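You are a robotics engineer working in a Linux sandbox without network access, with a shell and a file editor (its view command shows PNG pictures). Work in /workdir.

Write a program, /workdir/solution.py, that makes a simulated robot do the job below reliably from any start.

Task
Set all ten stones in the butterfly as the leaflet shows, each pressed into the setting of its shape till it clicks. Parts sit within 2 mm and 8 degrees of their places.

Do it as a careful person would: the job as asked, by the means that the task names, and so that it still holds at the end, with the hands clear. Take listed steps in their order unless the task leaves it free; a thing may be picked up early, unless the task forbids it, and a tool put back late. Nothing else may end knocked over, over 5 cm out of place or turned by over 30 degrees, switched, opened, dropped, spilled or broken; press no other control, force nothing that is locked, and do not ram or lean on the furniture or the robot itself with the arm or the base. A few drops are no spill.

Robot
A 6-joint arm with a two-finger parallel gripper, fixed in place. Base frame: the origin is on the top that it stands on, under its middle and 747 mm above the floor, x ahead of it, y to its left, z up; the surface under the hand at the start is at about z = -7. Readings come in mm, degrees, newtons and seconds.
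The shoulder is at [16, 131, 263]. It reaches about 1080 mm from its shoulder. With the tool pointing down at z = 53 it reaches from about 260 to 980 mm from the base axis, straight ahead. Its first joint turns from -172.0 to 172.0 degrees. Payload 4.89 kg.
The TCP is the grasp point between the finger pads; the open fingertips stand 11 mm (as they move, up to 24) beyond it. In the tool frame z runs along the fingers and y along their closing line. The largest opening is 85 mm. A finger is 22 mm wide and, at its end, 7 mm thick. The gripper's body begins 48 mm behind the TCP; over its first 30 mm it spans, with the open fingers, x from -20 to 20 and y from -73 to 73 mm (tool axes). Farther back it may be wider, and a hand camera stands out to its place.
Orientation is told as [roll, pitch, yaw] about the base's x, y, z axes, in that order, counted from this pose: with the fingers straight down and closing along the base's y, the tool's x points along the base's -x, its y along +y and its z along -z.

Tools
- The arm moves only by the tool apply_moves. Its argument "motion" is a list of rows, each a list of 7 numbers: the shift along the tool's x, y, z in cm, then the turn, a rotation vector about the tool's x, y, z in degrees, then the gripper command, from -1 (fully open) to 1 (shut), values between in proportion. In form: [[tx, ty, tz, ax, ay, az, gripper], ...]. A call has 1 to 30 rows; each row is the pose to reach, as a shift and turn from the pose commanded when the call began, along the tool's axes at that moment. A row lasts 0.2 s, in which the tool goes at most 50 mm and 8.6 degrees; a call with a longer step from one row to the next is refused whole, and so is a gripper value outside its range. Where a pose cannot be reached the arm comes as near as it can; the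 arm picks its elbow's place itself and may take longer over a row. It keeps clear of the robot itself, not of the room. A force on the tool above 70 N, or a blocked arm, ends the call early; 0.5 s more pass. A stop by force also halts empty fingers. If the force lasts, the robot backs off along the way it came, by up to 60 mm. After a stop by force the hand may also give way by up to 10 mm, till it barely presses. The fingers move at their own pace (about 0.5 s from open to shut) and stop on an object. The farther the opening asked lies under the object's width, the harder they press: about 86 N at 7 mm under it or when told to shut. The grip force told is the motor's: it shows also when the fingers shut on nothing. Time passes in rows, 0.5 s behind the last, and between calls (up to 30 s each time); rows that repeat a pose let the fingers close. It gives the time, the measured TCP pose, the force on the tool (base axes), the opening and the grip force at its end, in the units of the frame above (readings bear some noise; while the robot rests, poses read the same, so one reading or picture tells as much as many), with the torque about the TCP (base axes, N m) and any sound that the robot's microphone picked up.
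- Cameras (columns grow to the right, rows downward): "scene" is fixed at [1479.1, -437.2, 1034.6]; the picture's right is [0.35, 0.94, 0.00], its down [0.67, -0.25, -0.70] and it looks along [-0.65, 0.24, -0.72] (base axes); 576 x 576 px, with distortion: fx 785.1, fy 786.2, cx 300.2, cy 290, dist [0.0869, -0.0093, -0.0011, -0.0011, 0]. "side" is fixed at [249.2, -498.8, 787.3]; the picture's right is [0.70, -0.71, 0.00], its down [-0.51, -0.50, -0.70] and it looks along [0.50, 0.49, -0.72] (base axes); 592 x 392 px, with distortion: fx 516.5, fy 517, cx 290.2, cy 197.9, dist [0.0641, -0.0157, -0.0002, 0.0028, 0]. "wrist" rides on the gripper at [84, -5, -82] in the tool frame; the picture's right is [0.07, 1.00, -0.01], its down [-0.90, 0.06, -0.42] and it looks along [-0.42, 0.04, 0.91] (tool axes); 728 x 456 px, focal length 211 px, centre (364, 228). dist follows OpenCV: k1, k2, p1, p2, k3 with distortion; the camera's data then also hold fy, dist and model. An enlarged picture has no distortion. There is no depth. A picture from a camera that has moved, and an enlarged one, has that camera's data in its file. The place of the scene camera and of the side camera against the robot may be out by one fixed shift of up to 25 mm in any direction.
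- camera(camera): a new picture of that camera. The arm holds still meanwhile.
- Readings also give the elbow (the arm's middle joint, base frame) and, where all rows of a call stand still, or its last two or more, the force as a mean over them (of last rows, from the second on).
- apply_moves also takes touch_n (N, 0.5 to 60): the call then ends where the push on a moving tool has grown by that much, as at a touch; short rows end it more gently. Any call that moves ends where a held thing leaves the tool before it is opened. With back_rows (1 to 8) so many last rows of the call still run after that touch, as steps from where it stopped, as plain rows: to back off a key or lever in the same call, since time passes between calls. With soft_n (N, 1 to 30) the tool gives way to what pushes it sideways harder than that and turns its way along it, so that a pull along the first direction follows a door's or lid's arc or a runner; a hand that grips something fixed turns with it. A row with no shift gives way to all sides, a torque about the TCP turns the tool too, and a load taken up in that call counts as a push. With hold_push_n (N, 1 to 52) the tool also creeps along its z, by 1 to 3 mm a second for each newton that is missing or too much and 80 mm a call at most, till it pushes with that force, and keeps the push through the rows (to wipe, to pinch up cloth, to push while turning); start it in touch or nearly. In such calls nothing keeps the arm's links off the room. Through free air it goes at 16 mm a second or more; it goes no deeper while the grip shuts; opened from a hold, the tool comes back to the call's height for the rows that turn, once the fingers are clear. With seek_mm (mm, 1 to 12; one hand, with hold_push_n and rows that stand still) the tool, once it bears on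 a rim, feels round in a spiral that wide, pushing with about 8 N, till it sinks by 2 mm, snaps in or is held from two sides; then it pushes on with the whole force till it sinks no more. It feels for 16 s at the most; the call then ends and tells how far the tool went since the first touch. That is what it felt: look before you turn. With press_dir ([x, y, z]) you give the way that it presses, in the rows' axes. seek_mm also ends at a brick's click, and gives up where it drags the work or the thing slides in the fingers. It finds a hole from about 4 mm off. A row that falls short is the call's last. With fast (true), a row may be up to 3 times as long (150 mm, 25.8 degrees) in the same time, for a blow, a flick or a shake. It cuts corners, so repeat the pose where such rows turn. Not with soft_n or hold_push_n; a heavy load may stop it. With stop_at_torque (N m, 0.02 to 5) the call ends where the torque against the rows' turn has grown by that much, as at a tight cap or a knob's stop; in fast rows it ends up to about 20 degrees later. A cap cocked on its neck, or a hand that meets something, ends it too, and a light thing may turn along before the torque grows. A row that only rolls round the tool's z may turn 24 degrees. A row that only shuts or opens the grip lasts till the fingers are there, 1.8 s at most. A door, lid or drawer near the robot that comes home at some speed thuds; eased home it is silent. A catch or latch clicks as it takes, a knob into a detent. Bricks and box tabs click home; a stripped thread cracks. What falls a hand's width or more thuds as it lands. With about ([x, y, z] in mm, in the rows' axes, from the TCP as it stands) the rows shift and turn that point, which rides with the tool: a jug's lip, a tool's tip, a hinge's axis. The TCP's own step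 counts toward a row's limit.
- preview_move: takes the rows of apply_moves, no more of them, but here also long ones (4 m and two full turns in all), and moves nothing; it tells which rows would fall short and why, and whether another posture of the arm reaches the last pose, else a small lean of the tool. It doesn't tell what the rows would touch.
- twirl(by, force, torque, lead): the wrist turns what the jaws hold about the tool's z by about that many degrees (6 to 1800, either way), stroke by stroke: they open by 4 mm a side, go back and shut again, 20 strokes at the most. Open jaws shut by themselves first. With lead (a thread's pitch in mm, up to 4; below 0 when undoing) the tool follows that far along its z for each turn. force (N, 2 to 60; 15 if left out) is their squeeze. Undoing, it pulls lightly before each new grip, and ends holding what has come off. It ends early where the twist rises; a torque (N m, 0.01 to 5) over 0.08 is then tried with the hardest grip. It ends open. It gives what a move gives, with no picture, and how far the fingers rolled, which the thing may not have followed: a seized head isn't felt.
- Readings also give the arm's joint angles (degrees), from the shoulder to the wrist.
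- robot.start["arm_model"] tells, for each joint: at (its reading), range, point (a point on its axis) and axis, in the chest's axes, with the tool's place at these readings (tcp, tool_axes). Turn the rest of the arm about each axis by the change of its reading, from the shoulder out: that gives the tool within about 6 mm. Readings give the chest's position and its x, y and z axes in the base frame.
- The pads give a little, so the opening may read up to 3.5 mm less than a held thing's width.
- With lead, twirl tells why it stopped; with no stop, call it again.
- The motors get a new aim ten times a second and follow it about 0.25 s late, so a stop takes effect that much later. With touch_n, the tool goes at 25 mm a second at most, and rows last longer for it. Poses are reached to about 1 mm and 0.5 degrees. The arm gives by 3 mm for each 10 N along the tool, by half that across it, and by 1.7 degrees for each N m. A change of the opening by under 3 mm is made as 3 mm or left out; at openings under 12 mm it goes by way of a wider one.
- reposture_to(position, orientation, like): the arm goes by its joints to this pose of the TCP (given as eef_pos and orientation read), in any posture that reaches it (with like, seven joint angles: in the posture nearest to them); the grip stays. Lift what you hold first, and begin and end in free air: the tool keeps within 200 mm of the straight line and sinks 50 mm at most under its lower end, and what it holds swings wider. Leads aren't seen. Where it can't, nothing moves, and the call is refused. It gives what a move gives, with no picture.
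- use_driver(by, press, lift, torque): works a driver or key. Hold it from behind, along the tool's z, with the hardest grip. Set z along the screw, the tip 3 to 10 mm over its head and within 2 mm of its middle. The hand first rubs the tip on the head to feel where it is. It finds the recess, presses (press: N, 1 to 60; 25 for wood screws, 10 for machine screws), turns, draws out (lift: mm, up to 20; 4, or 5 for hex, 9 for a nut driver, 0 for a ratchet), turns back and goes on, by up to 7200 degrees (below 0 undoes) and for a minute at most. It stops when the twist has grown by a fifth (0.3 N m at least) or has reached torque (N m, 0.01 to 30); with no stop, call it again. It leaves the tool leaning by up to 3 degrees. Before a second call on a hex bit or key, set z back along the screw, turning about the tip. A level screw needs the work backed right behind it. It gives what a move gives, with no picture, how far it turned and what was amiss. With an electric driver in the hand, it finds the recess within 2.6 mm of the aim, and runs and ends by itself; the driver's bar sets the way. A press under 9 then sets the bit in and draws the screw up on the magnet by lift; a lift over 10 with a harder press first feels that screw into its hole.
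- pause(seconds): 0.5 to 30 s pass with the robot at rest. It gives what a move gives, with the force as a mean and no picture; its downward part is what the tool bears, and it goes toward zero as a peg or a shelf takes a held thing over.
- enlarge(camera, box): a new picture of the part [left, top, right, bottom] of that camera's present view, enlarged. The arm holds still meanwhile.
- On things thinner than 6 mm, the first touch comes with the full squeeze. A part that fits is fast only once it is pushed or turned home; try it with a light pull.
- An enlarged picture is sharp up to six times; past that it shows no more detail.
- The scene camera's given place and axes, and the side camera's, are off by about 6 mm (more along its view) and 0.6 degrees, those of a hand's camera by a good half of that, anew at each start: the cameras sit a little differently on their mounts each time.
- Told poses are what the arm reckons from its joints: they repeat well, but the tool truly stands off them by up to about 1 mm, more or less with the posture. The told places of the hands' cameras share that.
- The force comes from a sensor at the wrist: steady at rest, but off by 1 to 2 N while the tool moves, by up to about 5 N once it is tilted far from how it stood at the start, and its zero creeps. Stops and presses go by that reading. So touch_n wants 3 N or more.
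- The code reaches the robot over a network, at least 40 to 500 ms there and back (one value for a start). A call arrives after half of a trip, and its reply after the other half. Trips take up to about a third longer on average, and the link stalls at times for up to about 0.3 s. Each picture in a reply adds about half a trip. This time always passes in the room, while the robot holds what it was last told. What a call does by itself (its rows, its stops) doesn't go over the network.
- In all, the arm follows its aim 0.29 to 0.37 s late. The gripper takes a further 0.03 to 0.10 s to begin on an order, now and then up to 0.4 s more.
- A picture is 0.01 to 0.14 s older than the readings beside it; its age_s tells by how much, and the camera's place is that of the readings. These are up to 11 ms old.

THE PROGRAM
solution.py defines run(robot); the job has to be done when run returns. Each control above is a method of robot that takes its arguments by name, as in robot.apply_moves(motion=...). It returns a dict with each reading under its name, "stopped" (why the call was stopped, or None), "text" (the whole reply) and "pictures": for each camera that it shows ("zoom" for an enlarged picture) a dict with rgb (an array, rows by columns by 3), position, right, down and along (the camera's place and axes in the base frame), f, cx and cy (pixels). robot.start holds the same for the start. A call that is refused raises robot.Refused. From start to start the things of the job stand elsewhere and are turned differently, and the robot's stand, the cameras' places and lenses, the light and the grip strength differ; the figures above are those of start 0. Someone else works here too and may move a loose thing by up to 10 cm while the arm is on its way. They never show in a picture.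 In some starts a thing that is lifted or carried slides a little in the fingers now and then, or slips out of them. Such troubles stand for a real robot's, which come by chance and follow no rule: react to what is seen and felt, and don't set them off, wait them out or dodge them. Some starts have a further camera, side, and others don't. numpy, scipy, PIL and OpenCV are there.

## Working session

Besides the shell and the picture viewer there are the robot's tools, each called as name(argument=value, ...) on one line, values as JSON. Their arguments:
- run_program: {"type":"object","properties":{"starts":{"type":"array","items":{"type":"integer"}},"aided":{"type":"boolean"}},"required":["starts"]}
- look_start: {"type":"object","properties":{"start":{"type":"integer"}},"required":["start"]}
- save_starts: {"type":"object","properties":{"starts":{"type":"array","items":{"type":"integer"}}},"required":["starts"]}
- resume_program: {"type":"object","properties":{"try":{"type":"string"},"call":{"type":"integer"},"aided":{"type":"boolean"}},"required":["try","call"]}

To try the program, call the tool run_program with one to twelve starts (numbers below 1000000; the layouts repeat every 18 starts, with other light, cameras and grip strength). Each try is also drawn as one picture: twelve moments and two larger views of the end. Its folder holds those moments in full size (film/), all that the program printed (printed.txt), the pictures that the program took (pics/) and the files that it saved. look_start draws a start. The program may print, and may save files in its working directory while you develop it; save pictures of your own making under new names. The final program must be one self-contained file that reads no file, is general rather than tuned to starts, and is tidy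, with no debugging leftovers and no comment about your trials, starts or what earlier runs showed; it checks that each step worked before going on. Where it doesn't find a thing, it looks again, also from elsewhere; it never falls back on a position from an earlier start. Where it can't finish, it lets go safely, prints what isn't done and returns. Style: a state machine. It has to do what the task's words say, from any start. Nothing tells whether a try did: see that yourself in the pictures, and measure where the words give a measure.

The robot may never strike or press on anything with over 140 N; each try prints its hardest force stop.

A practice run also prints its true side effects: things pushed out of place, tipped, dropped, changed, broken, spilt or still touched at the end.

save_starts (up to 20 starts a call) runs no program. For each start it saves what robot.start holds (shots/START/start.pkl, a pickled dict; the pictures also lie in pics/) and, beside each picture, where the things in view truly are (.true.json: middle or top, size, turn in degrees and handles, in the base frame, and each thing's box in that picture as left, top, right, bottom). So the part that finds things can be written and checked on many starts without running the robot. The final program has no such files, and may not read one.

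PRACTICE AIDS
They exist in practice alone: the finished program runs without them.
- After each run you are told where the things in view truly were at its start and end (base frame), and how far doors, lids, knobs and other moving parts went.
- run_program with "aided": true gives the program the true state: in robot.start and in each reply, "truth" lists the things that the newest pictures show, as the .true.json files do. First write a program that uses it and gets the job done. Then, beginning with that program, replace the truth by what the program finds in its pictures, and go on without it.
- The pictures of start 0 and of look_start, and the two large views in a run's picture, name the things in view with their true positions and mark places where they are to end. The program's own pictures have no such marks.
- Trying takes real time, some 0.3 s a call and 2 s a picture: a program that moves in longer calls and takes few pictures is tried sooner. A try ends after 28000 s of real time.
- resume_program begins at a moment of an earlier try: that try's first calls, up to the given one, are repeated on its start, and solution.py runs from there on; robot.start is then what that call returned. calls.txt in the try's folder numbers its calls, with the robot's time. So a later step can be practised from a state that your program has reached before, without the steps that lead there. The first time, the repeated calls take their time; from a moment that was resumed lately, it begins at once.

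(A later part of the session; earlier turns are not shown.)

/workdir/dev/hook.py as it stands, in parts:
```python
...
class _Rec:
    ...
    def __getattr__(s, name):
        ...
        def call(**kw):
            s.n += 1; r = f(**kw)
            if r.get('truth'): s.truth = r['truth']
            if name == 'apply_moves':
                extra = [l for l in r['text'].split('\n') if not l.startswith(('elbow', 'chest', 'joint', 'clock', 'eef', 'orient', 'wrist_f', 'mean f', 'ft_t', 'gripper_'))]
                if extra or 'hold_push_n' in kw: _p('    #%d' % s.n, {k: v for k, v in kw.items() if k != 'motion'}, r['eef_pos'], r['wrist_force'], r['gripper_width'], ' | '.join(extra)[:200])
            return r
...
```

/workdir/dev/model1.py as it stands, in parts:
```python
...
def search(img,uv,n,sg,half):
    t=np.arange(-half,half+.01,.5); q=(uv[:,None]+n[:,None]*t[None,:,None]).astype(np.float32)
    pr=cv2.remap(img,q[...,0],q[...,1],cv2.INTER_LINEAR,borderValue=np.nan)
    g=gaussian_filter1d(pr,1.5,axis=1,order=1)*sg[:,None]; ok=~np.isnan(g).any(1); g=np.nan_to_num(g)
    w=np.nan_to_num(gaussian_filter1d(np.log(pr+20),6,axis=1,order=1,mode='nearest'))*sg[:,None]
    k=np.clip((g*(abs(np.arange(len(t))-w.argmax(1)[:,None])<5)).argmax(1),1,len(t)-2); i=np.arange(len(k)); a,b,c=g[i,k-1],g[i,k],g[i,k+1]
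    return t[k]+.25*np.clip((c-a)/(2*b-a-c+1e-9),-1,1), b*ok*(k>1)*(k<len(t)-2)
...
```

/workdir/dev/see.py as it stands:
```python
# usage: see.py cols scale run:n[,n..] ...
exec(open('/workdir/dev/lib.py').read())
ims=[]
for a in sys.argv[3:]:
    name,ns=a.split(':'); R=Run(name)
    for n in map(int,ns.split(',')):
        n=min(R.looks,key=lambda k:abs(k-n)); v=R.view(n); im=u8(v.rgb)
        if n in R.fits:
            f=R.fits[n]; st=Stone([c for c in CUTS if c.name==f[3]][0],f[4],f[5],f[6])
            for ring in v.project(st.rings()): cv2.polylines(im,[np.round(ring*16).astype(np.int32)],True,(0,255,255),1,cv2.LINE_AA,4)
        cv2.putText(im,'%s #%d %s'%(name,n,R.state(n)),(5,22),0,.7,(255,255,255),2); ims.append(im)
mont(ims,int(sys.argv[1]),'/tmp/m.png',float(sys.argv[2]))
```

```bash
cd /workdir && cat > dev/log.py <<'E'
import sys,re,glob
f=glob.glob('/workdir/runs/%s/dev.txt'%sys.argv[1])[0]; a,b=map(int,sys.argv[2:4]); n=0
for l in open(f):
    m=re.search(r'#(\d+)',l); n=int(m[1]) if m else n
    if a<=n<=b and not l.startswith(tuple(['  plaque','  blobs'] if len(sys.argv)<5 else ['zz'])): print(l.rstrip()[:230])
E
python3 dev/log.py 024_start123 100 800
```

```text
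  fit #102 [829.5, 117.7, 1.3] yaw 142.6 tilt 0.0 sharp 0.73 d [-0.1, -0.0, 0.0] 0.6 TRUE [830.0, 118.0, -1.0] 143.0 tilt 0
GRASP #102 t=150 real=144 long [820.7, 63.6, 102.2] -88.5 0.0
  choose [829.5, 117.7, 21.5] yaw -127 lean 0 width 14.9 play 9.0 plain 1 cost 0.04
  fit #106 [828.9, 117.9, 1.3] yaw 142.6 tilt 0.0 sharp 0.53 d [-0.2, -0.6, 0.0] -0.0 TRUE [830.0, 118.0, -1.0] 143.0 tilt 0
  fit #109 [828.9, 118.1, 1.3] yaw 142.7 tilt 0.0 sharp 0.66 d [-0.0, -0.7, -0.0] 0.0 TRUE [830.0, 118.0, -1.0] 143.0 tilt 0
  grip 0.0 14.8 clear 45 swing 126
  fit #111 [828.9, 118.2, 1.3] yaw 142.7 tilt 0.0 sharp 0.59 d [0.1, -0.1, -0.0] 0.0 TRUE [830.0, 118.0, -1.0] 143.0 tilt 0
CARRY #111 t=160 real=151 long [828.8, 117.3, 21.7] -127.3 14.8
    #113 {} [655.5, 103.0, 55.5] [0.3, 0.5, 0.2] 0.0 stopped in row 10: the held thing left the tool; the commanded pose is now the measured one
  !! carry Trouble('stopped in row 10: the held thing left the tool; the commanded pose is now the measured one')
RECOVER #113 t=164 real=154 long [655.5, 103.0, 55.5] -106.0 0.0
SURVEY #116 t=166 real=156 long [655.6, 102.8, 56.0] -106.0 0.0
LOCATE #176 t=240 real=216 long [713.0, 24.8, 349.6] -88.4 0.0
  fit #179 [730.4, 93.9, 1.3] yaw 173.8 tilt 0.0 sharp 0.18 d [-2.5, -0.6, 0.0] -2.2 TRUE [731.0, 97.0, 0.0] -94.0 tilt 90
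STUDY #179 t=246 real=220 long [726.4, 42.3, 102.0] -88.4 0.0
  fit #188 [728.4, 96.8, -0.9] yaw -21.4 tilt 112.6 sharp 0.07 d [3.0, -1.9, 2.2] 164.8 TRUE [731.0, 97.0, 0.0] -94.0 tilt 90
  !! study Trouble('it is not clear how the long stone lies')
RECOVER #188 t=255 real=233 long [726.9, 70.4, 102.1] -88.4 0.0
SURVEY #191 t=265 real=239 long [726.9, 70.5, 102.1] -88.4 0.0
LOCATE #251 t=338 real=300 long [713.4, 25.1, 350.1] -88.5 0.0
  fit #254 [731.2, 95.1, 1.3] yaw 171.9 tilt 0.0 sharp 0.12 d [-1.4, -0.3, -0.0] -4.1 TRUE [731.0, 97.0, 0.0] -94.0 tilt 90
STUDY #254 t=345 real=304 long [726.1, 44.0, 101.8] -88.6 0.0
  fit #263 [733.3, 95.8, -3.7] yaw 170.4 tilt 163.6 sharp 0.12 d [0.7, 2.1, 5.0] -1.5 TRUE [731.0, 97.0, 0.0] -94.0 tilt 90
  !! study Trouble('it is not clear how the long stone lies')
RECOVER #263 t=354 real=320 long [726.7, 71.0, 101.7] -88.6 0.0
SURVEY #266 t=364 real=325 long [726.8, 71.0, 101.7] -88.6 0.0
LOCATE #326 t=436 real=387 long [712.7, 24.4, 349.7] -88.5 0.0
  fit #329 [731.0, 95.4, 1.3] yaw 171.7 tilt 0.0 sharp 0.11 d [-1.4, -0.3, -0.0] -4.3 TRUE [731.0, 97.0, 0.0] -94.0 tilt 90
STUDY #329 t=442 real=391 long [726.8, 43.1, 101.9] -88.6 0.0
  fit #338 [728.3, 96.8, -1.3] yaw -20.3 tilt 113.2 sharp 0.11 d [1.4, -2.7, 2.6] 168.0 TRUE [731.0, 97.0, 0.0] -94.0 tilt 90
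  !! study Trouble('it is not clear how the long stone lies')
RECOVER #338 t=451 real=406 long [726.4, 71.3, 102.1] -88.6 0.0
SURVEY #341 t=461 real=411 long [726.4, 71.3, 102.1] -88.6 0.0
LOCATE #401 t=536 real=483 long [712.7, 24.9, 349.9] -88.5 0.0
  fit #404 [730.9, 95.3, 1.3] yaw 172.0 tilt 0.0 sharp 0.11 d [-1.4, -0.3, 0.0] -4.0 TRUE [731.0, 97.0, 0.0] -94.0 tilt 90
STUDY #404 t=542 real=487 long [725.4, 43.8, 102.2] -88.6 0.0
  fit #413 [731.8, 96.1, -4.7] yaw 170.4 tilt 175.6 sharp 0.09 d [0.8, 0.9, 6.0] -1.5 TRUE [731.0, 97.0, 0.0] -94.0 tilt 90
  !! study Trouble('it is not clear how the long stone lies')
RECOVER #413 t=551 real=506 long [727.1, 69.8, 101.8] -88.6 0.0
SURVEY #416 t=563 real=512 long [727.1, 69.8, 101.8] -88.6 0.0
LOCATE #476 t=637 real=578 long [713.1, 23.9, 350.3] -88.5 0.0
  fit #479 [731.0, 95.2, 1.3] yaw 171.7 tilt 0.0 sharp 0.09 d [-1.3, -0.3, -0.0] -4.3 TRUE [731.0, 97.0, 0.0] -94.0 tilt 90
STUDY #479 t=644 real=583 long [726.5, 43.9, 102.2] -88.5 0.0
  fit #488 [732.7, 94.7, -3.9] yaw 173.4 tilt 165.4 sharp 0.17 d [-0.5, 1.7, 5.3] 1.7 TRUE [731.0, 97.0, 0.0] -94.0 tilt 90
GRASP #488 t=653 real=599 long [727.3, 69.7, 101.9] -88.5 0.0
  choose [740.9, 92.3, 18.7] yaw 165 lean -25 width 39.8 play 9.0 plain 0 cost 7.87
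  fit #494 [735.9, 93.0, -3.9] yaw 168.3 tilt 165.4 sharp 0.06 d [3.1, 0.9, -1.5] -5.1 TRUE [731.0, 97.0, 0.0] -94.0 tilt 90
  !! grasp Trouble('the long stone is not where it was')
RECOVER #494 t=676 real=609 long [740.9, 92.4, 37.0] 165.4 49.1
SURVEY #501 t=684 real=616 long [560.8, 115.4, 211.6] 165.4 49.1
LOCATE #561 t=755 real=670 long [713.0, 23.1, 349.7] -88.7 49.1
  fit #564 [731.1, 95.2, 1.3] yaw 171.5 tilt 0.0 sharp 0.08 d [-1.3, -0.2, 0.0] -4.5 TRUE [731.0, 97.0, 0.0] -94.0 tilt 90
STUDY #564 t=761 real=673 long [726.9, 43.0, 101.9] -88.7 0.0
  fit #573 [728.4, 96.8, -0.7] yaw -22.0 tilt 111.8 sharp 0.10 d [1.7, -2.7, 2.0] 166.5 TRUE [731.0, 97.0, 0.0] -94.0 tilt 90
GRASP #573 t=771 real=686 long [727.5, 70.1, 102.0] -88.8 0.0
  choose [722.7, 97.1, 20.3] yaw -3 lean -25 width 39.3 play 9.0 plain 0 cost 5.35
  fit #577 [728.1, 96.0, -0.7] yaw -16.6 tilt 111.8 sharp 0.22 d [0.2, -0.8, -0.1] 5.5 TRUE [731.0, 97.0, 0.0] -94.0 tilt 90
  fit #580 [727.6, 94.8, -0.7] yaw -17.7 tilt 111.8 sharp 0.18 d [0.6, -2.0, -0.3] 4.3 TRUE [731.0, 97.0, 0.0] -94.0 tilt 90
    #581 {} [723.2, 96.3, 25.5] [-1.7, -0.2, -0.3] 0.0 stops so far: 1, the hardest at 70 N | stopped in row 1: the force on the tool passed its limit at 70 N (the readings are from after the stop); the commanded pose is now the m
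  grip 0.0 0.0 clear 14 swing -0
  !! grasp Trouble('the fingers missed the stone')
RECOVER #581 t=789 real=695 long [723.2, 96.3, 25.5] -3.0 0.0
    #582 {} [723.0, 96.1, 56.3] [-2.0, 0.3, -0.2] 0.0 stops so far: 1, the hardest at 70 N
    #583 {} [723.6, 95.8, 56.6] [-0.4, 0.3, 0.0] 0.0 stops so far: 1, the hardest at 70 N
SURVEY #585 t=794 real=698 long [723.7, 95.8, 56.6] -2.9 0.0
    #586 {} [736.1, 158.2, 350.3] [-0.4, -0.2, -0.2] 0.0 stops so far: 1, the hardest at 70 N
    #589 {} [775.4, 164.8, 349.9] [-0.6, -0.4, -0.2] 0.0 stops so far: 1, the hardest at 70 N
    #592 {} [728.5, 196.3, 349.8] [-0.5, -0.3, 0.2] 0.0 stops so far: 1, the hardest at 70 N
    #595 {} [697.0, 149.0, 350.0] [-0.6, 0.2, 0.1] 0.0 stops so far: 1, the hardest at 70 N
    #598 {} [745.0, 117.1, 349.5] [-0.6, -0.2, 0.1] 0.0 stops so far: 1, the hardest at 70 N
    #601 {} [453.2, 90.6, 350.0] [0.2, -0.3, 0.2] 0.0 stops so far: 1, the hardest at 70 N
    #604 {} [493.6, 98.7, 350.4] [0.0, -0.3, 0.0] 0.0 stops so far: 1, the hardest at 70 N
    #607 {} [445.8, 128.8, 350.2] [0.4, -0.4, 0.2] 0.0 stops so far: 1, the hardest at 70 N
    #610 {} [414.8, 82.5, 349.9] [-0.3, -0.1, 0.5] 0.0 stops so far: 1, the hardest at 70 N
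    #613 {} [461.9, 50.6, 350.4] [-0.2, -0.4, 0.7] 0.0 stops so far: 1, the hardest at 70 N
    #616 {} [387.6, 4.3, 350.0] [-0.1, 0.3, 1.0] 0.0 stops so far: 1, the hardest at 70 N
    #619 {} [427.4, 12.7, 350.4] [-0.6, -0.3, 0.4] 0.0 stops so far: 1, the hardest at 70 N
    #622 {} [379.6, 44.2, 350.2] [-0.3, -0.4, 0.1] 0.0 stops so far: 1, the hardest at 70 N
    #625 {} [348.7, -3.0, 349.6] [0.0, 0.4, 0.3] 0.0 stops so far: 1, the hardest at 70 N
    #628 {} [396.1, -35.2, 350.0] [-0.7, 0.0, 0.2] 0.0 stops so far: 1, the hardest at 70 N
    #631 {} [705.4, 64.7, 350.8] [-0.5, 0.0, 0.0] 0.0 stops so far: 1, the hardest at 70 N
    #634 {} [743.8, 72.6, 350.2] [-0.5, -0.3, 0.2] 0.0 stops so far: 1, the hardest at 70 N
    #637 {} [696.6, 102.8, 349.9] [-0.5, -0.4, 0.5] 0.0 stops so far: 1, the hardest at 70 N
    #640 {} [665.1, 55.6, 350.1] [0.3, 0.3, 0.2] 0.0 stops so far: 1, the hardest at 70 N
    #643 {} [713.0, 24.4, 350.2] [-0.5, -0.1, 0.4] 0.0 stops so far: 1, the hardest at 70 N
LOCATE #645 t=865 real=764 long [713.0, 24.4, 350.2] -88.5 0.0
    #646 {} [752.9, 60.0, 102.7] [-0.5, 0.3, 0.9] 0.0 stops so far: 1, the hardest at 70 N
  fit #648 [756.2, 114.8, 1.3] yaw 45.5 tilt 0.0 sharp 0.10 d [2.4, -2.7, -0.0] -0.5 TRUE [758.0, 113.0, 0.0] -43.0 tilt 90
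STUDY #648 t=872 real=768 long [752.8, 60.1, 102.7] -88.6 0.0
    #649 {} [802.3, -17.6, 102.6] [-0.2, 0.0, 0.3] 0.0 stops so far: 1, the hardest at 70 N
    #652 {} [712.1, -19.8, 102.0] [-0.1, 0.1, 0.4] 0.0 stops so far: 1, the hardest at 70 N
    #655 {} [754.5, 86.4, 102.6] [-0.7, -0.5, 0.2] 0.0 stops so far: 1, the hardest at 70 N
  fit #657 [756.9, 110.2, -0.3] yaw -42.7 tilt 90.0 sharp 0.50 d [-4.5, 0.6, 1.6] -88.2 TRUE [758.0, 113.0, 0.0] -43.0 tilt 90
GRASP #657 t=881 real=782 long [754.5, 86.3, 102.6] -88.6 0.0
  choose [759.7, 113.3, 19.9] yaw 47 lean 0 width 39.4 play 9.0 plain 0 cost 2.08
    #658 {} [759.3, 113.1, 56.4] [-0.6, -0.1, 0.4] 48.0 stops so far: 1, the hardest at 70 N
    #659 {} [759.0, 113.4, 55.4] [-0.7, -0.2, 0.5] 48.0 stops so far: 1, the hardest at 70 N
    #660 {'touch_n': 5} [759.5, 113.5, 37.7] [-0.2, -0.3, 0.5] 48.0 stops so far: 1, the hardest at 70 N
  fit #662 [756.8, 110.3, -0.3] yaw -42.8 tilt 90.0 sharp 0.63 d [-0.0, 0.0, -0.0] -0.1 TRUE [758.0, 113.0, 0.0] -43.0 tilt 90
    #663 {'touch_n': 5} [759.2, 113.4, 19.4] [-0.4, -0.1, 0.8] 48.0 stops so far: 1, the hardest at 70 N
  fit #665 [756.9, 110.2, -0.3] yaw -42.9 tilt 90.0 sharp 0.62 d [-0.1, -0.0, 0.0] -0.2 TRUE [758.0, 113.0, 0.0] -43.0 tilt 90
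    #666 {} [764.7, 111.4, 38.4] [-1.2, 0.0, -0.6] 9.2 stops so far: 2, the hardest at 154 N | stopped in row 2: the force on the tool passed its limit at 154 N (the readings are from after the stop); the commanded pose is now the
  grip 0.0 9.2 clear 32 swing -49
PUT_DOWN #666 t=901 real=792 long [764.7, 111.4, 38.4] 47.2 9.2
    #667 {} [764.8, 111.4, 55.7] [-0.9, 0.6, 0.6] 0.0 stops so far: 2, the hardest at 154 N
    #668 {} [571.3, 7.9, 55.6] [-0.2, 0.0, 0.2] 0.0 stops so far: 2, the hardest at 154 N
    #671 {} [571.0, 8.4, 54.9] [-1.8, 0.2, 2.4] 0.0 stops so far: 2, the hardest at 154 N
    #672 {'touch_n': 4} [570.7, 7.1, 34.8] [-2.0, -0.2, 2.8] 0.0 stops so far: 2, the hardest at 154 N
    #673 {'touch_n': 4} [570.9, 6.3, 25.9] [-2.4, -0.8, 3.0] 0.0 stops so far: 2, the hardest at 154 N | stopped in row 10: the force on the tool changed by as much as was asked; the commanded pose now lies on the row's line, as f
  !! put_down Trouble('the stone has left the fingers')
RECOVER #673 t=917 real=801 long [570.9, 6.3, 25.9] -90.2 0.0
    #674 {} [571.1, 7.2, 57.0] [-2.2, 0.2, 2.5] 0.0 stops so far: 2, the hardest at 154 N
    #675 {} [571.4, 7.0, 56.5] [-0.5, 0.1, 0.4] 0.0 stops so far: 2, the hardest at 154 N
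SURVEY #677 t=922 real=804 long [571.4, 7.1, 56.3] -90.2 0.0
    #678 {} [737.6, 155.7, 350.6] [-0.5, 0.3, -0.1] 0.0 stops so far: 2, the hardest at 154 N
    #681 {} [775.5, 163.3, 350.1] [-0.4, -0.2, 0.5] 0.0 stops so far: 2, the hardest at 154 N
    #684 {} [728.8, 195.1, 350.2] [-0.1, -0.1, 0.1] 0.0 stops so far: 2, the hardest at 154 N
    #687 {} [697.0, 147.6, 349.8] [-0.6, 0.0, 0.3] 0.0 stops so far: 2, the hardest at 154 N
    #690 {} [745.0, 116.3, 349.7] [-0.6, 0.1, 0.1] 0.0 stops so far: 2, the hardest at 154 N
    #693 {} [453.4, 89.7, 349.9] [-1.0, -0.1, 0.4] 0.0 stops so far: 2, the hardest at 154 N
    #696 {} [493.6, 97.4, 350.1] [-0.4, -0.6, 0.2] 0.0 stops so far: 2, the hardest at 154 N
    #699 {} [445.5, 127.9, 350.2] [0.0, -0.3, 0.3] 0.0 stops so far: 2, the hardest at 154 N
    #702 {} [414.9, 81.8, 350.5] [-0.2, -0.4, 0.1] 0.0 stops so far: 2, the hardest at 154 N
    #705 {} [461.0, 50.9, 350.3] [-0.5, -0.7, 0.4] 0.0 stops so far: 2, the hardest at 154 N
    #708 {} [387.3, 4.4, 350.5] [0.1, -0.1, 0.0] 0.0 stops so far: 2, the hardest at 154 N
    #711 {} [427.2, 12.2, 349.9] [-0.5, -0.1, 0.2] 0.0 stops so far: 2, the hardest at 154 N
    #714 {} [380.4, 42.9, 350.7] [-0.4, -0.3, 0.3] 0.0 stops so far: 2, the hardest at 154 N
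    #717 {} [348.6, -4.2, 349.8] [0.0, -0.3, 0.1] 0.0 stops so far: 2, the hardest at 154 N
    #720 {} [396.0, -35.0, 350.2] [-0.8, 0.6, 0.0] 0.0 stops so far: 2, the hardest at 154 N
    #723 {} [705.3, 64.7, 349.3] [-0.5, 0.0, 0.3] 0.0 stops so far: 2, the hardest at 154 N
    #726 {} [743.7, 71.7, 349.4] [-0.5, -0.1, 0.2] 0.0 stops so far: 2, the hardest at 154 N
    #729 {} [697.1, 102.3, 350.1] [-0.4, -0.3, 0.5] 0.0 stops so far: 2, the hardest at 154 N
    #732 {} [666.1, 55.6, 349.9] [-0.9, 0.0, 0.3] 0.0 stops so far: 2, the hardest at 154 N
    #735 {} [712.1, 23.9, 349.7] [-1.0, 0.4, 0.4] 0.0 stops so far: 2, the hardest at 154 N
LOCATE #737 t=996 real=867 long [712.0, 24.0, 349.8] -88.5 0.0
    #738 {} [789.0, 21.2, 102.6] [-1.3, 0.1, 0.6] 0.0 stops so far: 2, the hardest at 154 N
  fit #740 [797.7, 70.1, 1.3] yaw 56.8 tilt 0.0 sharp 0.04 d [-0.4, 0.3, 0.0] -5.2 TRUE [798.0, 71.0, 0.0] 153.0 tilt 90
STUDY #740 t=1002 real=871 long [788.7, 20.9, 102.6] -88.5 0.0
    #741 {} [840.9, -58.1, 102.1] [-1.1, 0.2, 0.7] 0.0 stops so far: 2, the hardest at 154 N
    #744 {} [750.6, -61.6, 101.9] [0.1, 0.3, 0.0] 0.0 stops so far: 2, the hardest at 154 N
    #747 {} [792.6, 43.2, 102.7] [-0.4, -0.3, 0.4] 0.0 stops so far: 2, the hardest at 154 N
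  fit #749 [799.4, 73.0, -0.4] yaw 148.6 tilt 89.5 sharp 0.43 d [2.9, 1.7, 1.7] 91.8 TRUE [798.0, 71.0, 0.0] 153.0 tilt 90
GRASP #749 t=1014 real=885 long [792.5, 43.2, 102.5] -88.5 0.0
  choose [797.5, 69.3, 19.7] yaw -117 lean 0 width 39.3 play 9.0 plain 0 cost 2.07
    #750 {} [797.3, 69.7, 56.0] [-1.4, -0.2, 0.5] 48.0 stops so far: 2, the hardest at 154 N
    #751 {} [797.0, 69.9, 54.8] [-0.4, 0.1, 0.3] 48.0 stops so far: 2, the hardest at 154 N
    #752 {'touch_n': 5} [797.6, 69.9, 37.5] [-0.6, 0.2, 0.2] 48.0 stops so far: 2, the hardest at 154 N
  fit #754 [798.8, 73.2, -0.4] yaw 148.5 tilt 89.5 sharp 0.66 d [-0.1, -0.5, 0.0] -0.1 TRUE [798.0, 71.0, 0.0] 153.0 tilt 90
    #755 {'touch_n': 5} [797.7, 69.9, 19.2] [-0.5, -0.7, 0.6] 48.0 stops so far: 2, the hardest at 154 N
  fit #757 [798.7, 73.3, -0.4] yaw 148.1 tilt 89.5 sharp 0.69 d [0.0, -0.7, -0.0] -0.5 TRUE [798.0, 71.0, 0.0] 153.0 tilt 90
    #758 {} [796.6, 70.0, 19.2] [-0.2, -0.3, 0.2] 14.4 stops so far: 2, the hardest at 154 N | stopped in row 2: the held thing left the tool; the commanded pose is now the measured one
  grip 0.0 14.4 clear 45 swing 112
PUT_DOWN #758 t=1032 real=897 long [796.6, 70.0, 19.2] -117.1 14.4
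    #759 {} [796.8, 70.0, 55.8] [-0.8, 0.5, 0.5] 14.4 stops so far: 2, the hardest at 154 N
    #760 {} [576.1, 23.9, 56.1] [0.1, 0.4, 0.1] 14.4 stops so far: 2, the hardest at 154 N
    #763 {} [577.2, 23.6, 56.1] [-2.3, 0.6, 3.1] 14.4 stops so far: 2, the hardest at 154 N
    #764 {'touch_n': 4} [576.9, 23.4, 32.3] [-1.8, 0.5, 3.1] 14.4 stops so far: 2, the hardest at 154 N
    #765 {'touch_n': 4} [576.8, 23.6, 27.9] [-1.9, 0.2, 4.0] 14.4 stops so far: 2, the hardest at 154 N | stopped in row 8: the force on the tool changed by as much as was asked; the commanded pose now lies on the row's line, as f
    #766 {} [576.8, 23.6, 27.9] [-1.9, 0.7, 3.2] 20.9 stops so far: 2, the hardest at 154 N
  grip 20.4 20.9 clear 10 swing 39
    #767 {} [576.4, 23.7, 56.8] [-2.2, 0.0, 2.3] 20.9 stops so far: 2, the hardest at 154 N
    #768 {} [576.8, 23.8, 56.8] [-0.7, 0.2, 0.2] 20.9 stops so far: 2, the hardest at 154 N
LOCATE #768 t=1050 real=908 long [576.8, 23.8, 56.8] -90.2 20.9
    #769 {} [572.4, -7.9, 101.6] [-0.4, 0.3, -0.2] 0.0 stops so far: 2, the hardest at 154 N
  fit #771 [574.2, 28.2, 17.1] yaw -0.8 tilt 0.0 sharp 0.63 d [-0.3, -0.0, 0.0] -0.8 TRUE [574.0, 28.0, 13.0] 179.0 tilt 0
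STUDY #771 t=1052 real=910 long [572.3, -7.7, 101.2] -90.2 0.0
    #772 {} [613.5, -102.5, 101.1] [-0.6, 0.3, 0.1] 0.0 stops so far: 2, the hardest at 154 N
    #775 {} [523.0, -102.4, 101.6] [-0.1, 0.4, 0.4] 0.0 stops so far: 2, the hardest at 154 N
    #778 {} [569.0, 3.4, 101.5] [-0.7, -0.3, -0.1] 0.0 stops so far: 2, the hardest at 154 N
  fit #780 [574.2, 27.5, 14.9] yaw 179.0 tilt 0.6 sharp 0.47 d [-0.7, 0.1, 2.2] 179.8 TRUE [574.0, 28.0, 13.0] 179.0 tilt 0
GRASP #780 t=1060 real=924 long [569.0, 3.5, 101.5] -90.2 0.0
  choose [574.2, 27.5, 35.0] yaw -91 lean 0 width 14.9 play 9.0 plain 1 cost 0.04
    #781 {} [573.9, 27.6, 70.0] [-0.4, -0.3, 0.3] 23.9 stops so far: 2, the hardest at 154 N
    #782 {'touch_n': 5} [574.3, 27.6, 53.5] [-0.3, -0.2, 0.4] 23.9 stops so far: 2, the hardest at 154 N
  fit #784 [573.8, 27.3, 14.9] yaw 179.0 tilt 0.0 sharp 0.57 d [-0.2, -0.4, 0.0] -0.0 TRUE [574.0, 28.0, 13.0] 179.0 tilt 0
    #785 {'touch_n': 5} [574.1, 27.8, 35.1] [-0.4, 0.5, 1.1] 23.9 stops so far: 2, the hardest at 154 N
  fit #787 [574.0, 27.3, 14.9] yaw 179.1 tilt 0.0 sharp 0.73 d [-0.3, -0.3, -0.0] 0.1 TRUE [574.0, 28.0, 13.0] 179.0 tilt 0
    #788 {} [574.1, 27.8, 35.1] [0.2, 0.3, 0.5] 14.8 stops so far: 2, the hardest at 154 N
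  grip 0.0 14.8 clear 8 swing 79
  fit #789 [573.8, 27.2, 14.9] yaw 179.0 tilt 0.0 sharp 0.64 d [-0.1, -0.1, -0.0] -0.1 TRUE [574.0, 28.0, 13.0] 179.0 tilt 0
CARRY #789 t=1077 real=934 long [574.1, 27.8, 35.1] -91.1 14.8
    #790 {} [573.8, 27.8, 55.7] [0.2, 0.0, -0.5] 14.8 stops so far: 2, the hardest at 154 N
    #791 {} [584.2, 97.3, 56.1] [-0.3, -0.2, 0.6] 14.8 stops so far: 2, the hardest at 154 N
ALIGN #793 t=1081 real=938 long [583.9, 97.2, 56.2] -97.0 14.8
  fit #794 [583.0, 96.7, 36.1] yaw 173.1 tilt 0.4 sharp 0.58 d [-0.1, -0.5, -0.1] -0.1 TRUE [584.0, 98.0, 34.0] 173.0 tilt 0
    #795 {'touch_n': 5} [583.7, 97.2, 44.4] [-0.4, 0.2, -0.1] 14.8 stops so far: 2, the hardest at 154 N
  fit #798 [582.7, 96.9, 24.0] yaw 173.3 tilt 0.4 sharp 0.59 d [0.2, 0.1, 0.2] 0.1 TRUE [583.0, 98.0, 22.0] 173.0 tilt 0
PRESS #798 t=1085 real=942 long [583.5, 97.2, 44.3] -97.0 14.8
    #799 {'hold_push_n': 5.0} [583.5, 96.8, 38.1] [-0.8, -0.4, 4.0] 14.8 stops so far: 2, the hardest at 154 N
    #800 {'hold_push_n': 13} [583.6, 96.8, 38.0] [-1.2, -0.9, 13.6] 14.8 stops so far: 2, the hardest at 154 N
```

```bash
cd /workdir && sed -i "s/'ft_t', 'gripper_'))/'ft_t', 'gripper_', 'stops so'))/" dev/hook.py && sed -i "s/    if a<=n<=b and/    if a<=n<=b and not l.rstrip().endswith(' N') and/" dev/log.py && python3 dev/log.py 024_start122 350 1050 | grep -v "SURVEY\|RECOVER\|LOCATE\|STUDY" | cut -c1-190; python3 dev/log.py 024_start125 298 800 | grep "fit\|choose\|grip" | cut -c1-170;  python3 dev/see.py 4 0.55 024_start123:179,182,185,188 024_start122:429,432,435,438 024_start125:364,367,370,373
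```

```text
  fit #350 [469.2, 183.1, 4.4] yaw -23.3 tilt 0.0 sharp 0.39 d [-0.1, -0.3, -0.0] 0.7 TRUE [470.0, 183.0, 2.0] -23.0 tilt 0
  fit #359 [469.5, 183.4, 4.8] yaw -23.5 tilt 0.3 sharp 0.48 d [0.3, 0.3, -0.4] -0.2 TRUE [470.0, 183.0, 2.0] -23.0 tilt 0
GRASP #359 t=481 real=432 drop [467.6, 160.1, 103.6] -91.5 0.0
  choose [467.4, 178.5, 24.4] yaw 54 lean 0 width 20.7 play 4.5 plain 1 cost 0.25
  fit #363 [469.1, 183.0, 4.8] yaw -27.3 tilt 0.0 sharp 0.05 d [0.5, 0.1, 0.0] -3.8 TRUE [412.0, 143.0, 2.0] -25.0 tilt 0
  !! grasp Trouble('the drop stone is not where it was')
  fit #429 [631.0, 116.0, 21.4] yaw -157.5 tilt 0.0 sharp 0.14 d [-1.9, 0.3, 0.0] 10.5 TRUE [600.0, 91.0, 19.0] 11.0 tilt 0
  fit #438 [631.5, 115.3, 21.5] yaw -166.1 tilt 6.0 sharp 0.07 d [-0.7, 0.4, -0.1] -8.6 TRUE [600.0, 91.0, 19.0] 11.0 tilt 0
  !! study Trouble('it is not clear how the drop stone lies')
  fit #504 [630.7, 116.0, 21.4] yaw -155.2 tilt 0.0 sharp 0.14 d [-2.3, 0.2, 0.0] 12.8 TRUE [600.0, 91.0, 19.0] 11.0 tilt 0
  fit #513 [629.8, 114.5, 14.6] yaw 7.0 tilt 166.3 sharp 0.11 d [-1.4, -0.9, 6.8] 162.3 TRUE [600.0, 91.0, 19.0] 11.0 tilt 0
  !! study Trouble('it is not clear how the drop stone lies')
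  fit #579 [631.0, 116.2, 21.4] yaw -154.0 tilt 0.0 sharp 0.16 d [-1.8, 0.2, -0.0] 14.0 TRUE [600.0, 91.0, 19.0] 11.0 tilt 0
  fit #588 [631.6, 115.0, 19.9] yaw -165.0 tilt 13.3 sharp 0.09 d [-1.2, 0.5, 1.4] -11.1 TRUE [600.0, 91.0, 19.0] 11.0 tilt 0
  !! study Trouble('it is not clear how the drop stone lies')
  fit #654 [630.7, 116.3, 21.4] yaw -154.1 tilt 0.0 sharp 0.21 d [-1.8, 0.2, 0.0] 13.9 TRUE [600.0, 91.0, 19.0] 11.0 tilt 0
  fit #663 [634.1, 117.0, 19.0] yaw 24.7 tilt 118.8 sharp 0.12 d [0.5, 3.5, 2.4] 178.9 TRUE [600.0, 91.0, 19.0] 11.0 tilt 0
GRASP #663 t=860 real=771 drop [631.2, 99.4, 104.7] -86.6 0.0
  choose [615.7, 109.0, 35.2] yaw 27 lean -25 width 32.8 play 9.0 plain 0 cost 10.26
  fit #667 [635.7, 119.8, 19.0] yaw 21.7 tilt 118.8 sharp 0.11 d [-2.4, 1.7, 1.1] -3.0 TRUE [600.0, 91.0, 19.0] 11.0 tilt 0
  !! grasp Trouble('the drop stone is not where it was')
  fit #734 [630.8, 115.8, 21.4] yaw -155.3 tilt 0.0 sharp 0.15 d [-2.4, 0.1, -0.0] 12.7 TRUE [600.0, 91.0, 19.0] 11.0 tilt 0
  fit #743 [633.7, 119.4, 18.9] yaw 77.9 tilt 93.5 sharp 0.13 d [3.4, 3.2, 2.5] -126.8 TRUE [600.0, 91.0, 19.0] 11.0 tilt 0
GRASP #743 t=958 real=849 drop [631.5, 99.6, 103.8] -86.4 0.0
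  choose [622.9, 116.2, 36.5] yaw -161 lean 0 width 32.5 play 9.0 plain 0 cost 3.18
  fit #747 [635.1, 116.9, 18.9] yaw 89.9 tilt 93.5 sharp 0.13 d [0.4, 2.8, -0.0] 12.0 TRUE [600.0, 91.0, 19.0] 11.0 tilt 0
    #748 {'touch_n': 5} [624.4, 114.6, 44.0] [-0.4, 1.1, 1.1] 42.2 stopped in row 5: the force on the tool changed by as much as was asked; the commanded pose now lies on the row's line, as 
  !! grasp Trouble('the fingers do not get down to the stone')
  fit #816 [631.4, 116.0, 21.4] yaw -157.7 tilt 0.0 sharp 0.09 d [-2.3, 0.3, -0.0] 10.3 TRUE [600.0, 91.0, 19.0] 11.0 tilt 0
  fit #825 [634.3, 117.6, 16.9] yaw 5.6 tilt 133.4 sharp 0.17 d [1.5, 3.0, 4.4] 163.3 TRUE [600.0, 91.0, 19.0] 11.0 tilt 0
GRASP #825 t=1061 real=930 drop [632.0, 98.7, 104.5] -86.4 0.0
  choose [614.9, 111.9, 36.0] yaw 16 lean -25 width 31.6 play 9.0 plain 0 cost 10.83
  fit #829 [635.7, 118.5, 16.9] yaw 13.9 tilt 133.4 sharp 0.09 d [-1.4, 0.4, 0.6] 8.3 TRUE [600.0, 91.0, 19.0] 11.0 tilt 0
    #830 {'touch_n': 5} [615.9, 112.6, 38.5] [-0.3, 1.4, 1.1] 41.0 stopped in row 5: the force on the tool changed by as much as was asked; the commanded pose now lies on the row's line, as 
  !! grasp Trouble('the fingers do not get down to the stone')
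  fit #898 [631.2, 116.2, 21.4] yaw -154.2 tilt 0.0 sharp 0.17 d [-2.0, 0.2, 0.0] 13.8 TRUE [600.0, 91.0, 19.0] 11.0 tilt 0
  fit #907 [634.5, 117.5, 18.6] yaw 21.6 tilt 119.3 sharp 0.11 d [1.2, 3.3, 2.7] 175.8 TRUE [600.0, 91.0, 19.0] 11.0 tilt 0
GRASP #907 t=1164 real=1012 drop [631.8, 99.8, 103.9] -86.5 0.0
  choose [618.8, 110.6, 36.4] yaw 29 lean -25 width 32.8 play 9.0 plain 0 cost 10.10
  fit #911 [636.4, 119.3, 18.6] yaw 23.3 tilt 119.3 sharp 0.12 d [-2.3, 0.7, 1.1] 1.8 TRUE [600.0, 91.0, 19.0] 11.0 tilt 0
  fit #914 [634.5, 118.4, 18.6] yaw 23.9 tilt 119.3 sharp 0.07 d [-0.4, 0.8, 0.2] 2.4 TRUE [600.0, 91.0, 19.0] 11.0 tilt 0
  grip 0.0 34.6 clear 45 swing -35
PUT_DOWN #915 t=1184 real=1024 drop [621.1, 111.2, 39.3] 28.6 34.6
    #916 {} [622.7, 112.6, 44.0] [-1.2, -0.2, 3.5] 0.0 heard: pop | stops so far: 1, the hardest at 70 N | stopped in row 4: the force on the tool passed its limit at 70 N (the readings are 
  !! put_down Trouble('stopped in row 4: the force on the tool passed its limit at 70 N (the readings are from after the stop); the commanded pose is now the measured one')
    #917 {} [622.5, 113.0, 58.2] [-0.3, 0.6, -0.3] 0.0 stops so far: 1, the hardest at 70 N | stopped in row 1: the held thing left the tool; the commanded pose is now the measured one
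  !! locate Trouble('the drop stone is not where it was')
  !! locate Trouble('the drop stone is not where it was')
END real=1154
  fit #364 [662.0, 25.8, 20.6] yaw -161.2 tilt 0.0 sharp 0.05 d [1.1, 0.5, -0.0] 12.8 TRUE [815.0, 38.0, 1.0] 24.0 tilt 0
  fit #373 [662.1, 26.0, 21.2] yaw -160.6 tilt 11.9 sharp 0.03 d [0.2, 0.1, -0.6] 0.6 TRUE [815.0, 38.0, 1.0] 24.0 tilt 0
  fit #439 [662.0, 25.6, 20.6] yaw -161.4 tilt 0.0 sharp 0.04 d [1.0, 0.5, 0.0] 12.6 TRUE [815.0, 38.0, 1.0] 24.0 tilt 0
  fit #448 [660.9, 21.1, 12.6] yaw 7.4 tilt 168.4 sharp 0.13 d [-4.5, -0.6, 8.0] 168.8 TRUE [815.0, 38.0, 1.0] 24.0 tilt 0
  fit #514 [662.0, 25.4, 20.6] yaw -160.9 tilt 0.0 sharp 0.08 d [0.7, 0.5, 0.0] 13.1 TRUE [815.0, 38.0, 1.0] 24.0 tilt 0
  fit #523 [663.7, 23.5, 21.8] yaw -155.0 tilt 58.3 sharp 0.09 d [-1.8, 1.8, -1.2] 5.8 TRUE [815.0, 38.0, 1.0] 24.0 tilt 0
  fit #589 [661.8, 22.6, 20.6] yaw -174.1 tilt 0.0 sharp 0.08 d [-2.0, 0.4, 0.0] -0.1 TRUE [815.0, 38.0, 1.0] 24.0 tilt 0
  fit #598 [662.1, 20.4, 19.4] yaw -177.2 tilt 8.1 sharp 0.07 d [-2.2, 0.5, 1.2] -3.1 TRUE [815.0, 38.0, 1.0] 24.0 tilt 0
  fit #664 [814.6, 37.1, 3.7] yaw 24.0 tilt 0.0 sharp 0.56 d [-0.1, 0.0, 0.0] 0.0 TRUE [815.0, 38.0, 1.0] 24.0 tilt 0
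  choose [816.7, 32.3, 23.4] yaw -53 lean 0 width 20.5 play 9.0 plain 1 cost 0.02
  fit #668 [814.8, 36.9, 3.7] yaw 23.7 tilt 0.0 sharp 0.67 d [-0.3, 0.1, -0.0] -0.3 TRUE [815.0, 38.0, 1.0] 24.0 tilt 0
  fit #671 [814.8, 37.2, 3.7] yaw 23.5 tilt 0.0 sharp 0.74 d [-0.1, 0.3, 0.0] -0.5 TRUE [815.0, 38.0, 1.0] 24.0 tilt 0
  grip 0.0 20.4 clear 5 swing 45
  fit #673 [814.8, 37.1, 3.7] yaw 23.7 tilt 0.0 sharp 0.58 d [0.0, -0.1, 0.0] 0.1 TRUE [814.0, 38.0, 1.0] 24.0 tilt 0
  fit #678 [627.2, 2.3, 37.5] yaw 5.5 tilt 0.3 sharp 0.58 d [-0.1, -0.4, -0.1] 0.1 TRUE [627.0, 3.0, 35.0] 5.0 tilt 0
  fit #682 [627.6, 2.4, 28.2] yaw 5.1 tilt 0.3 sharp 0.54 d [0.1, 0.3, -0.0] -0.4 TRUE [628.0, 3.0, 26.0] 5.0 tilt 0
  fit #686 [627.5, 2.3, 28.1] yaw 5.7 tilt 0.3 sharp 0.56 d [-0.1, 0.0, -0.1] 0.1 TRUE [627.0, 3.0, 26.0] 6.0 tilt 0
  grip 26.4 26.9 clear 45 swing 56
  grip 0.0 0.0 clear 45 swing 57
  fit #705 [888.8, -21.5, 3.7] yaw 51.6 tilt 0.0 sharp 0.71 d [-0.0, 0.0, 0.0] -0.4 TRUE [889.0, -21.0, 1.0] 52.0 tilt 0
  choose [892.9, -24.7, 23.4] yaw -25 lean 0 width 20.5 play 9.0 plain 1 cost 0.02
  fit #709 [889.3, -21.7, 3.7] yaw 51.7 tilt 0.0 sharp 0.69 d [-0.6, -0.0, 0.0] 0.1 TRUE [889.0, -21.0, 1.0] 52.0 tilt 0
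  fit #712 [889.2, -21.5, 3.7] yaw 51.5 tilt 0.0 sharp 0.68 d [-0.4, 0.2, 0.0] -0.1 TRUE [889.0, -21.0, 1.0] 52.0 tilt 0
  grip 0.0 20.4 clear 45 swing 15
  fit #714 [889.0, -21.8, 3.7] yaw 51.5 tilt 0.0 sharp 0.55 d [0.0, -0.4, 0.0] -0.0 TRUE [888.0, -21.0, 1.0] 52.0 tilt 0
  fit #782 [708.4, 5.3, 20.6] yaw 11.6 tilt 0.0 sharp 0.36 d [-0.3, -0.1, -0.0] 1.6 TRUE [709.0, 7.0, 23.0] 10.0 tilt 0
  fit #791 [708.9, 6.5, 25.3] yaw 10.1 tilt 0.8 sharp 0.43 d [1.3, 0.4, -4.8] -1.6 TRUE [709.0, 7.0, 23.0] 10.0 tilt 0
  choose [709.8, 1.4, 45.0] yaw -67 lean 0 width 20.5 play 9.0 plain 1 cost 0.02
  fit #795 [708.7, 6.5, 25.3] yaw 10.4 tilt 0.0 sharp 0.72 d [0.1, -0.2, -0.0] 0.3 TRUE [709.0, 7.0, 23.0] 10.0 tilt 0
  fit #798 [708.8, 6.2, 25.3] yaw 10.1 tilt 0.0 sharp 0.69 d [-0.3, -0.2, 0.0] 0.1 TRUE [709.0, 7.0, 23.0] 10.0 tilt 0
  grip 0.0 20.4 clear 45 swing 56
  fit #800 [708.8, 6.2, 25.3] yaw 10.0 tilt 0.0 sharp 0.61 d [0.0, -0.0, 0.0] -0.1 TRUE [709.0, 7.0, 23.0] 10.0 tilt 0
```

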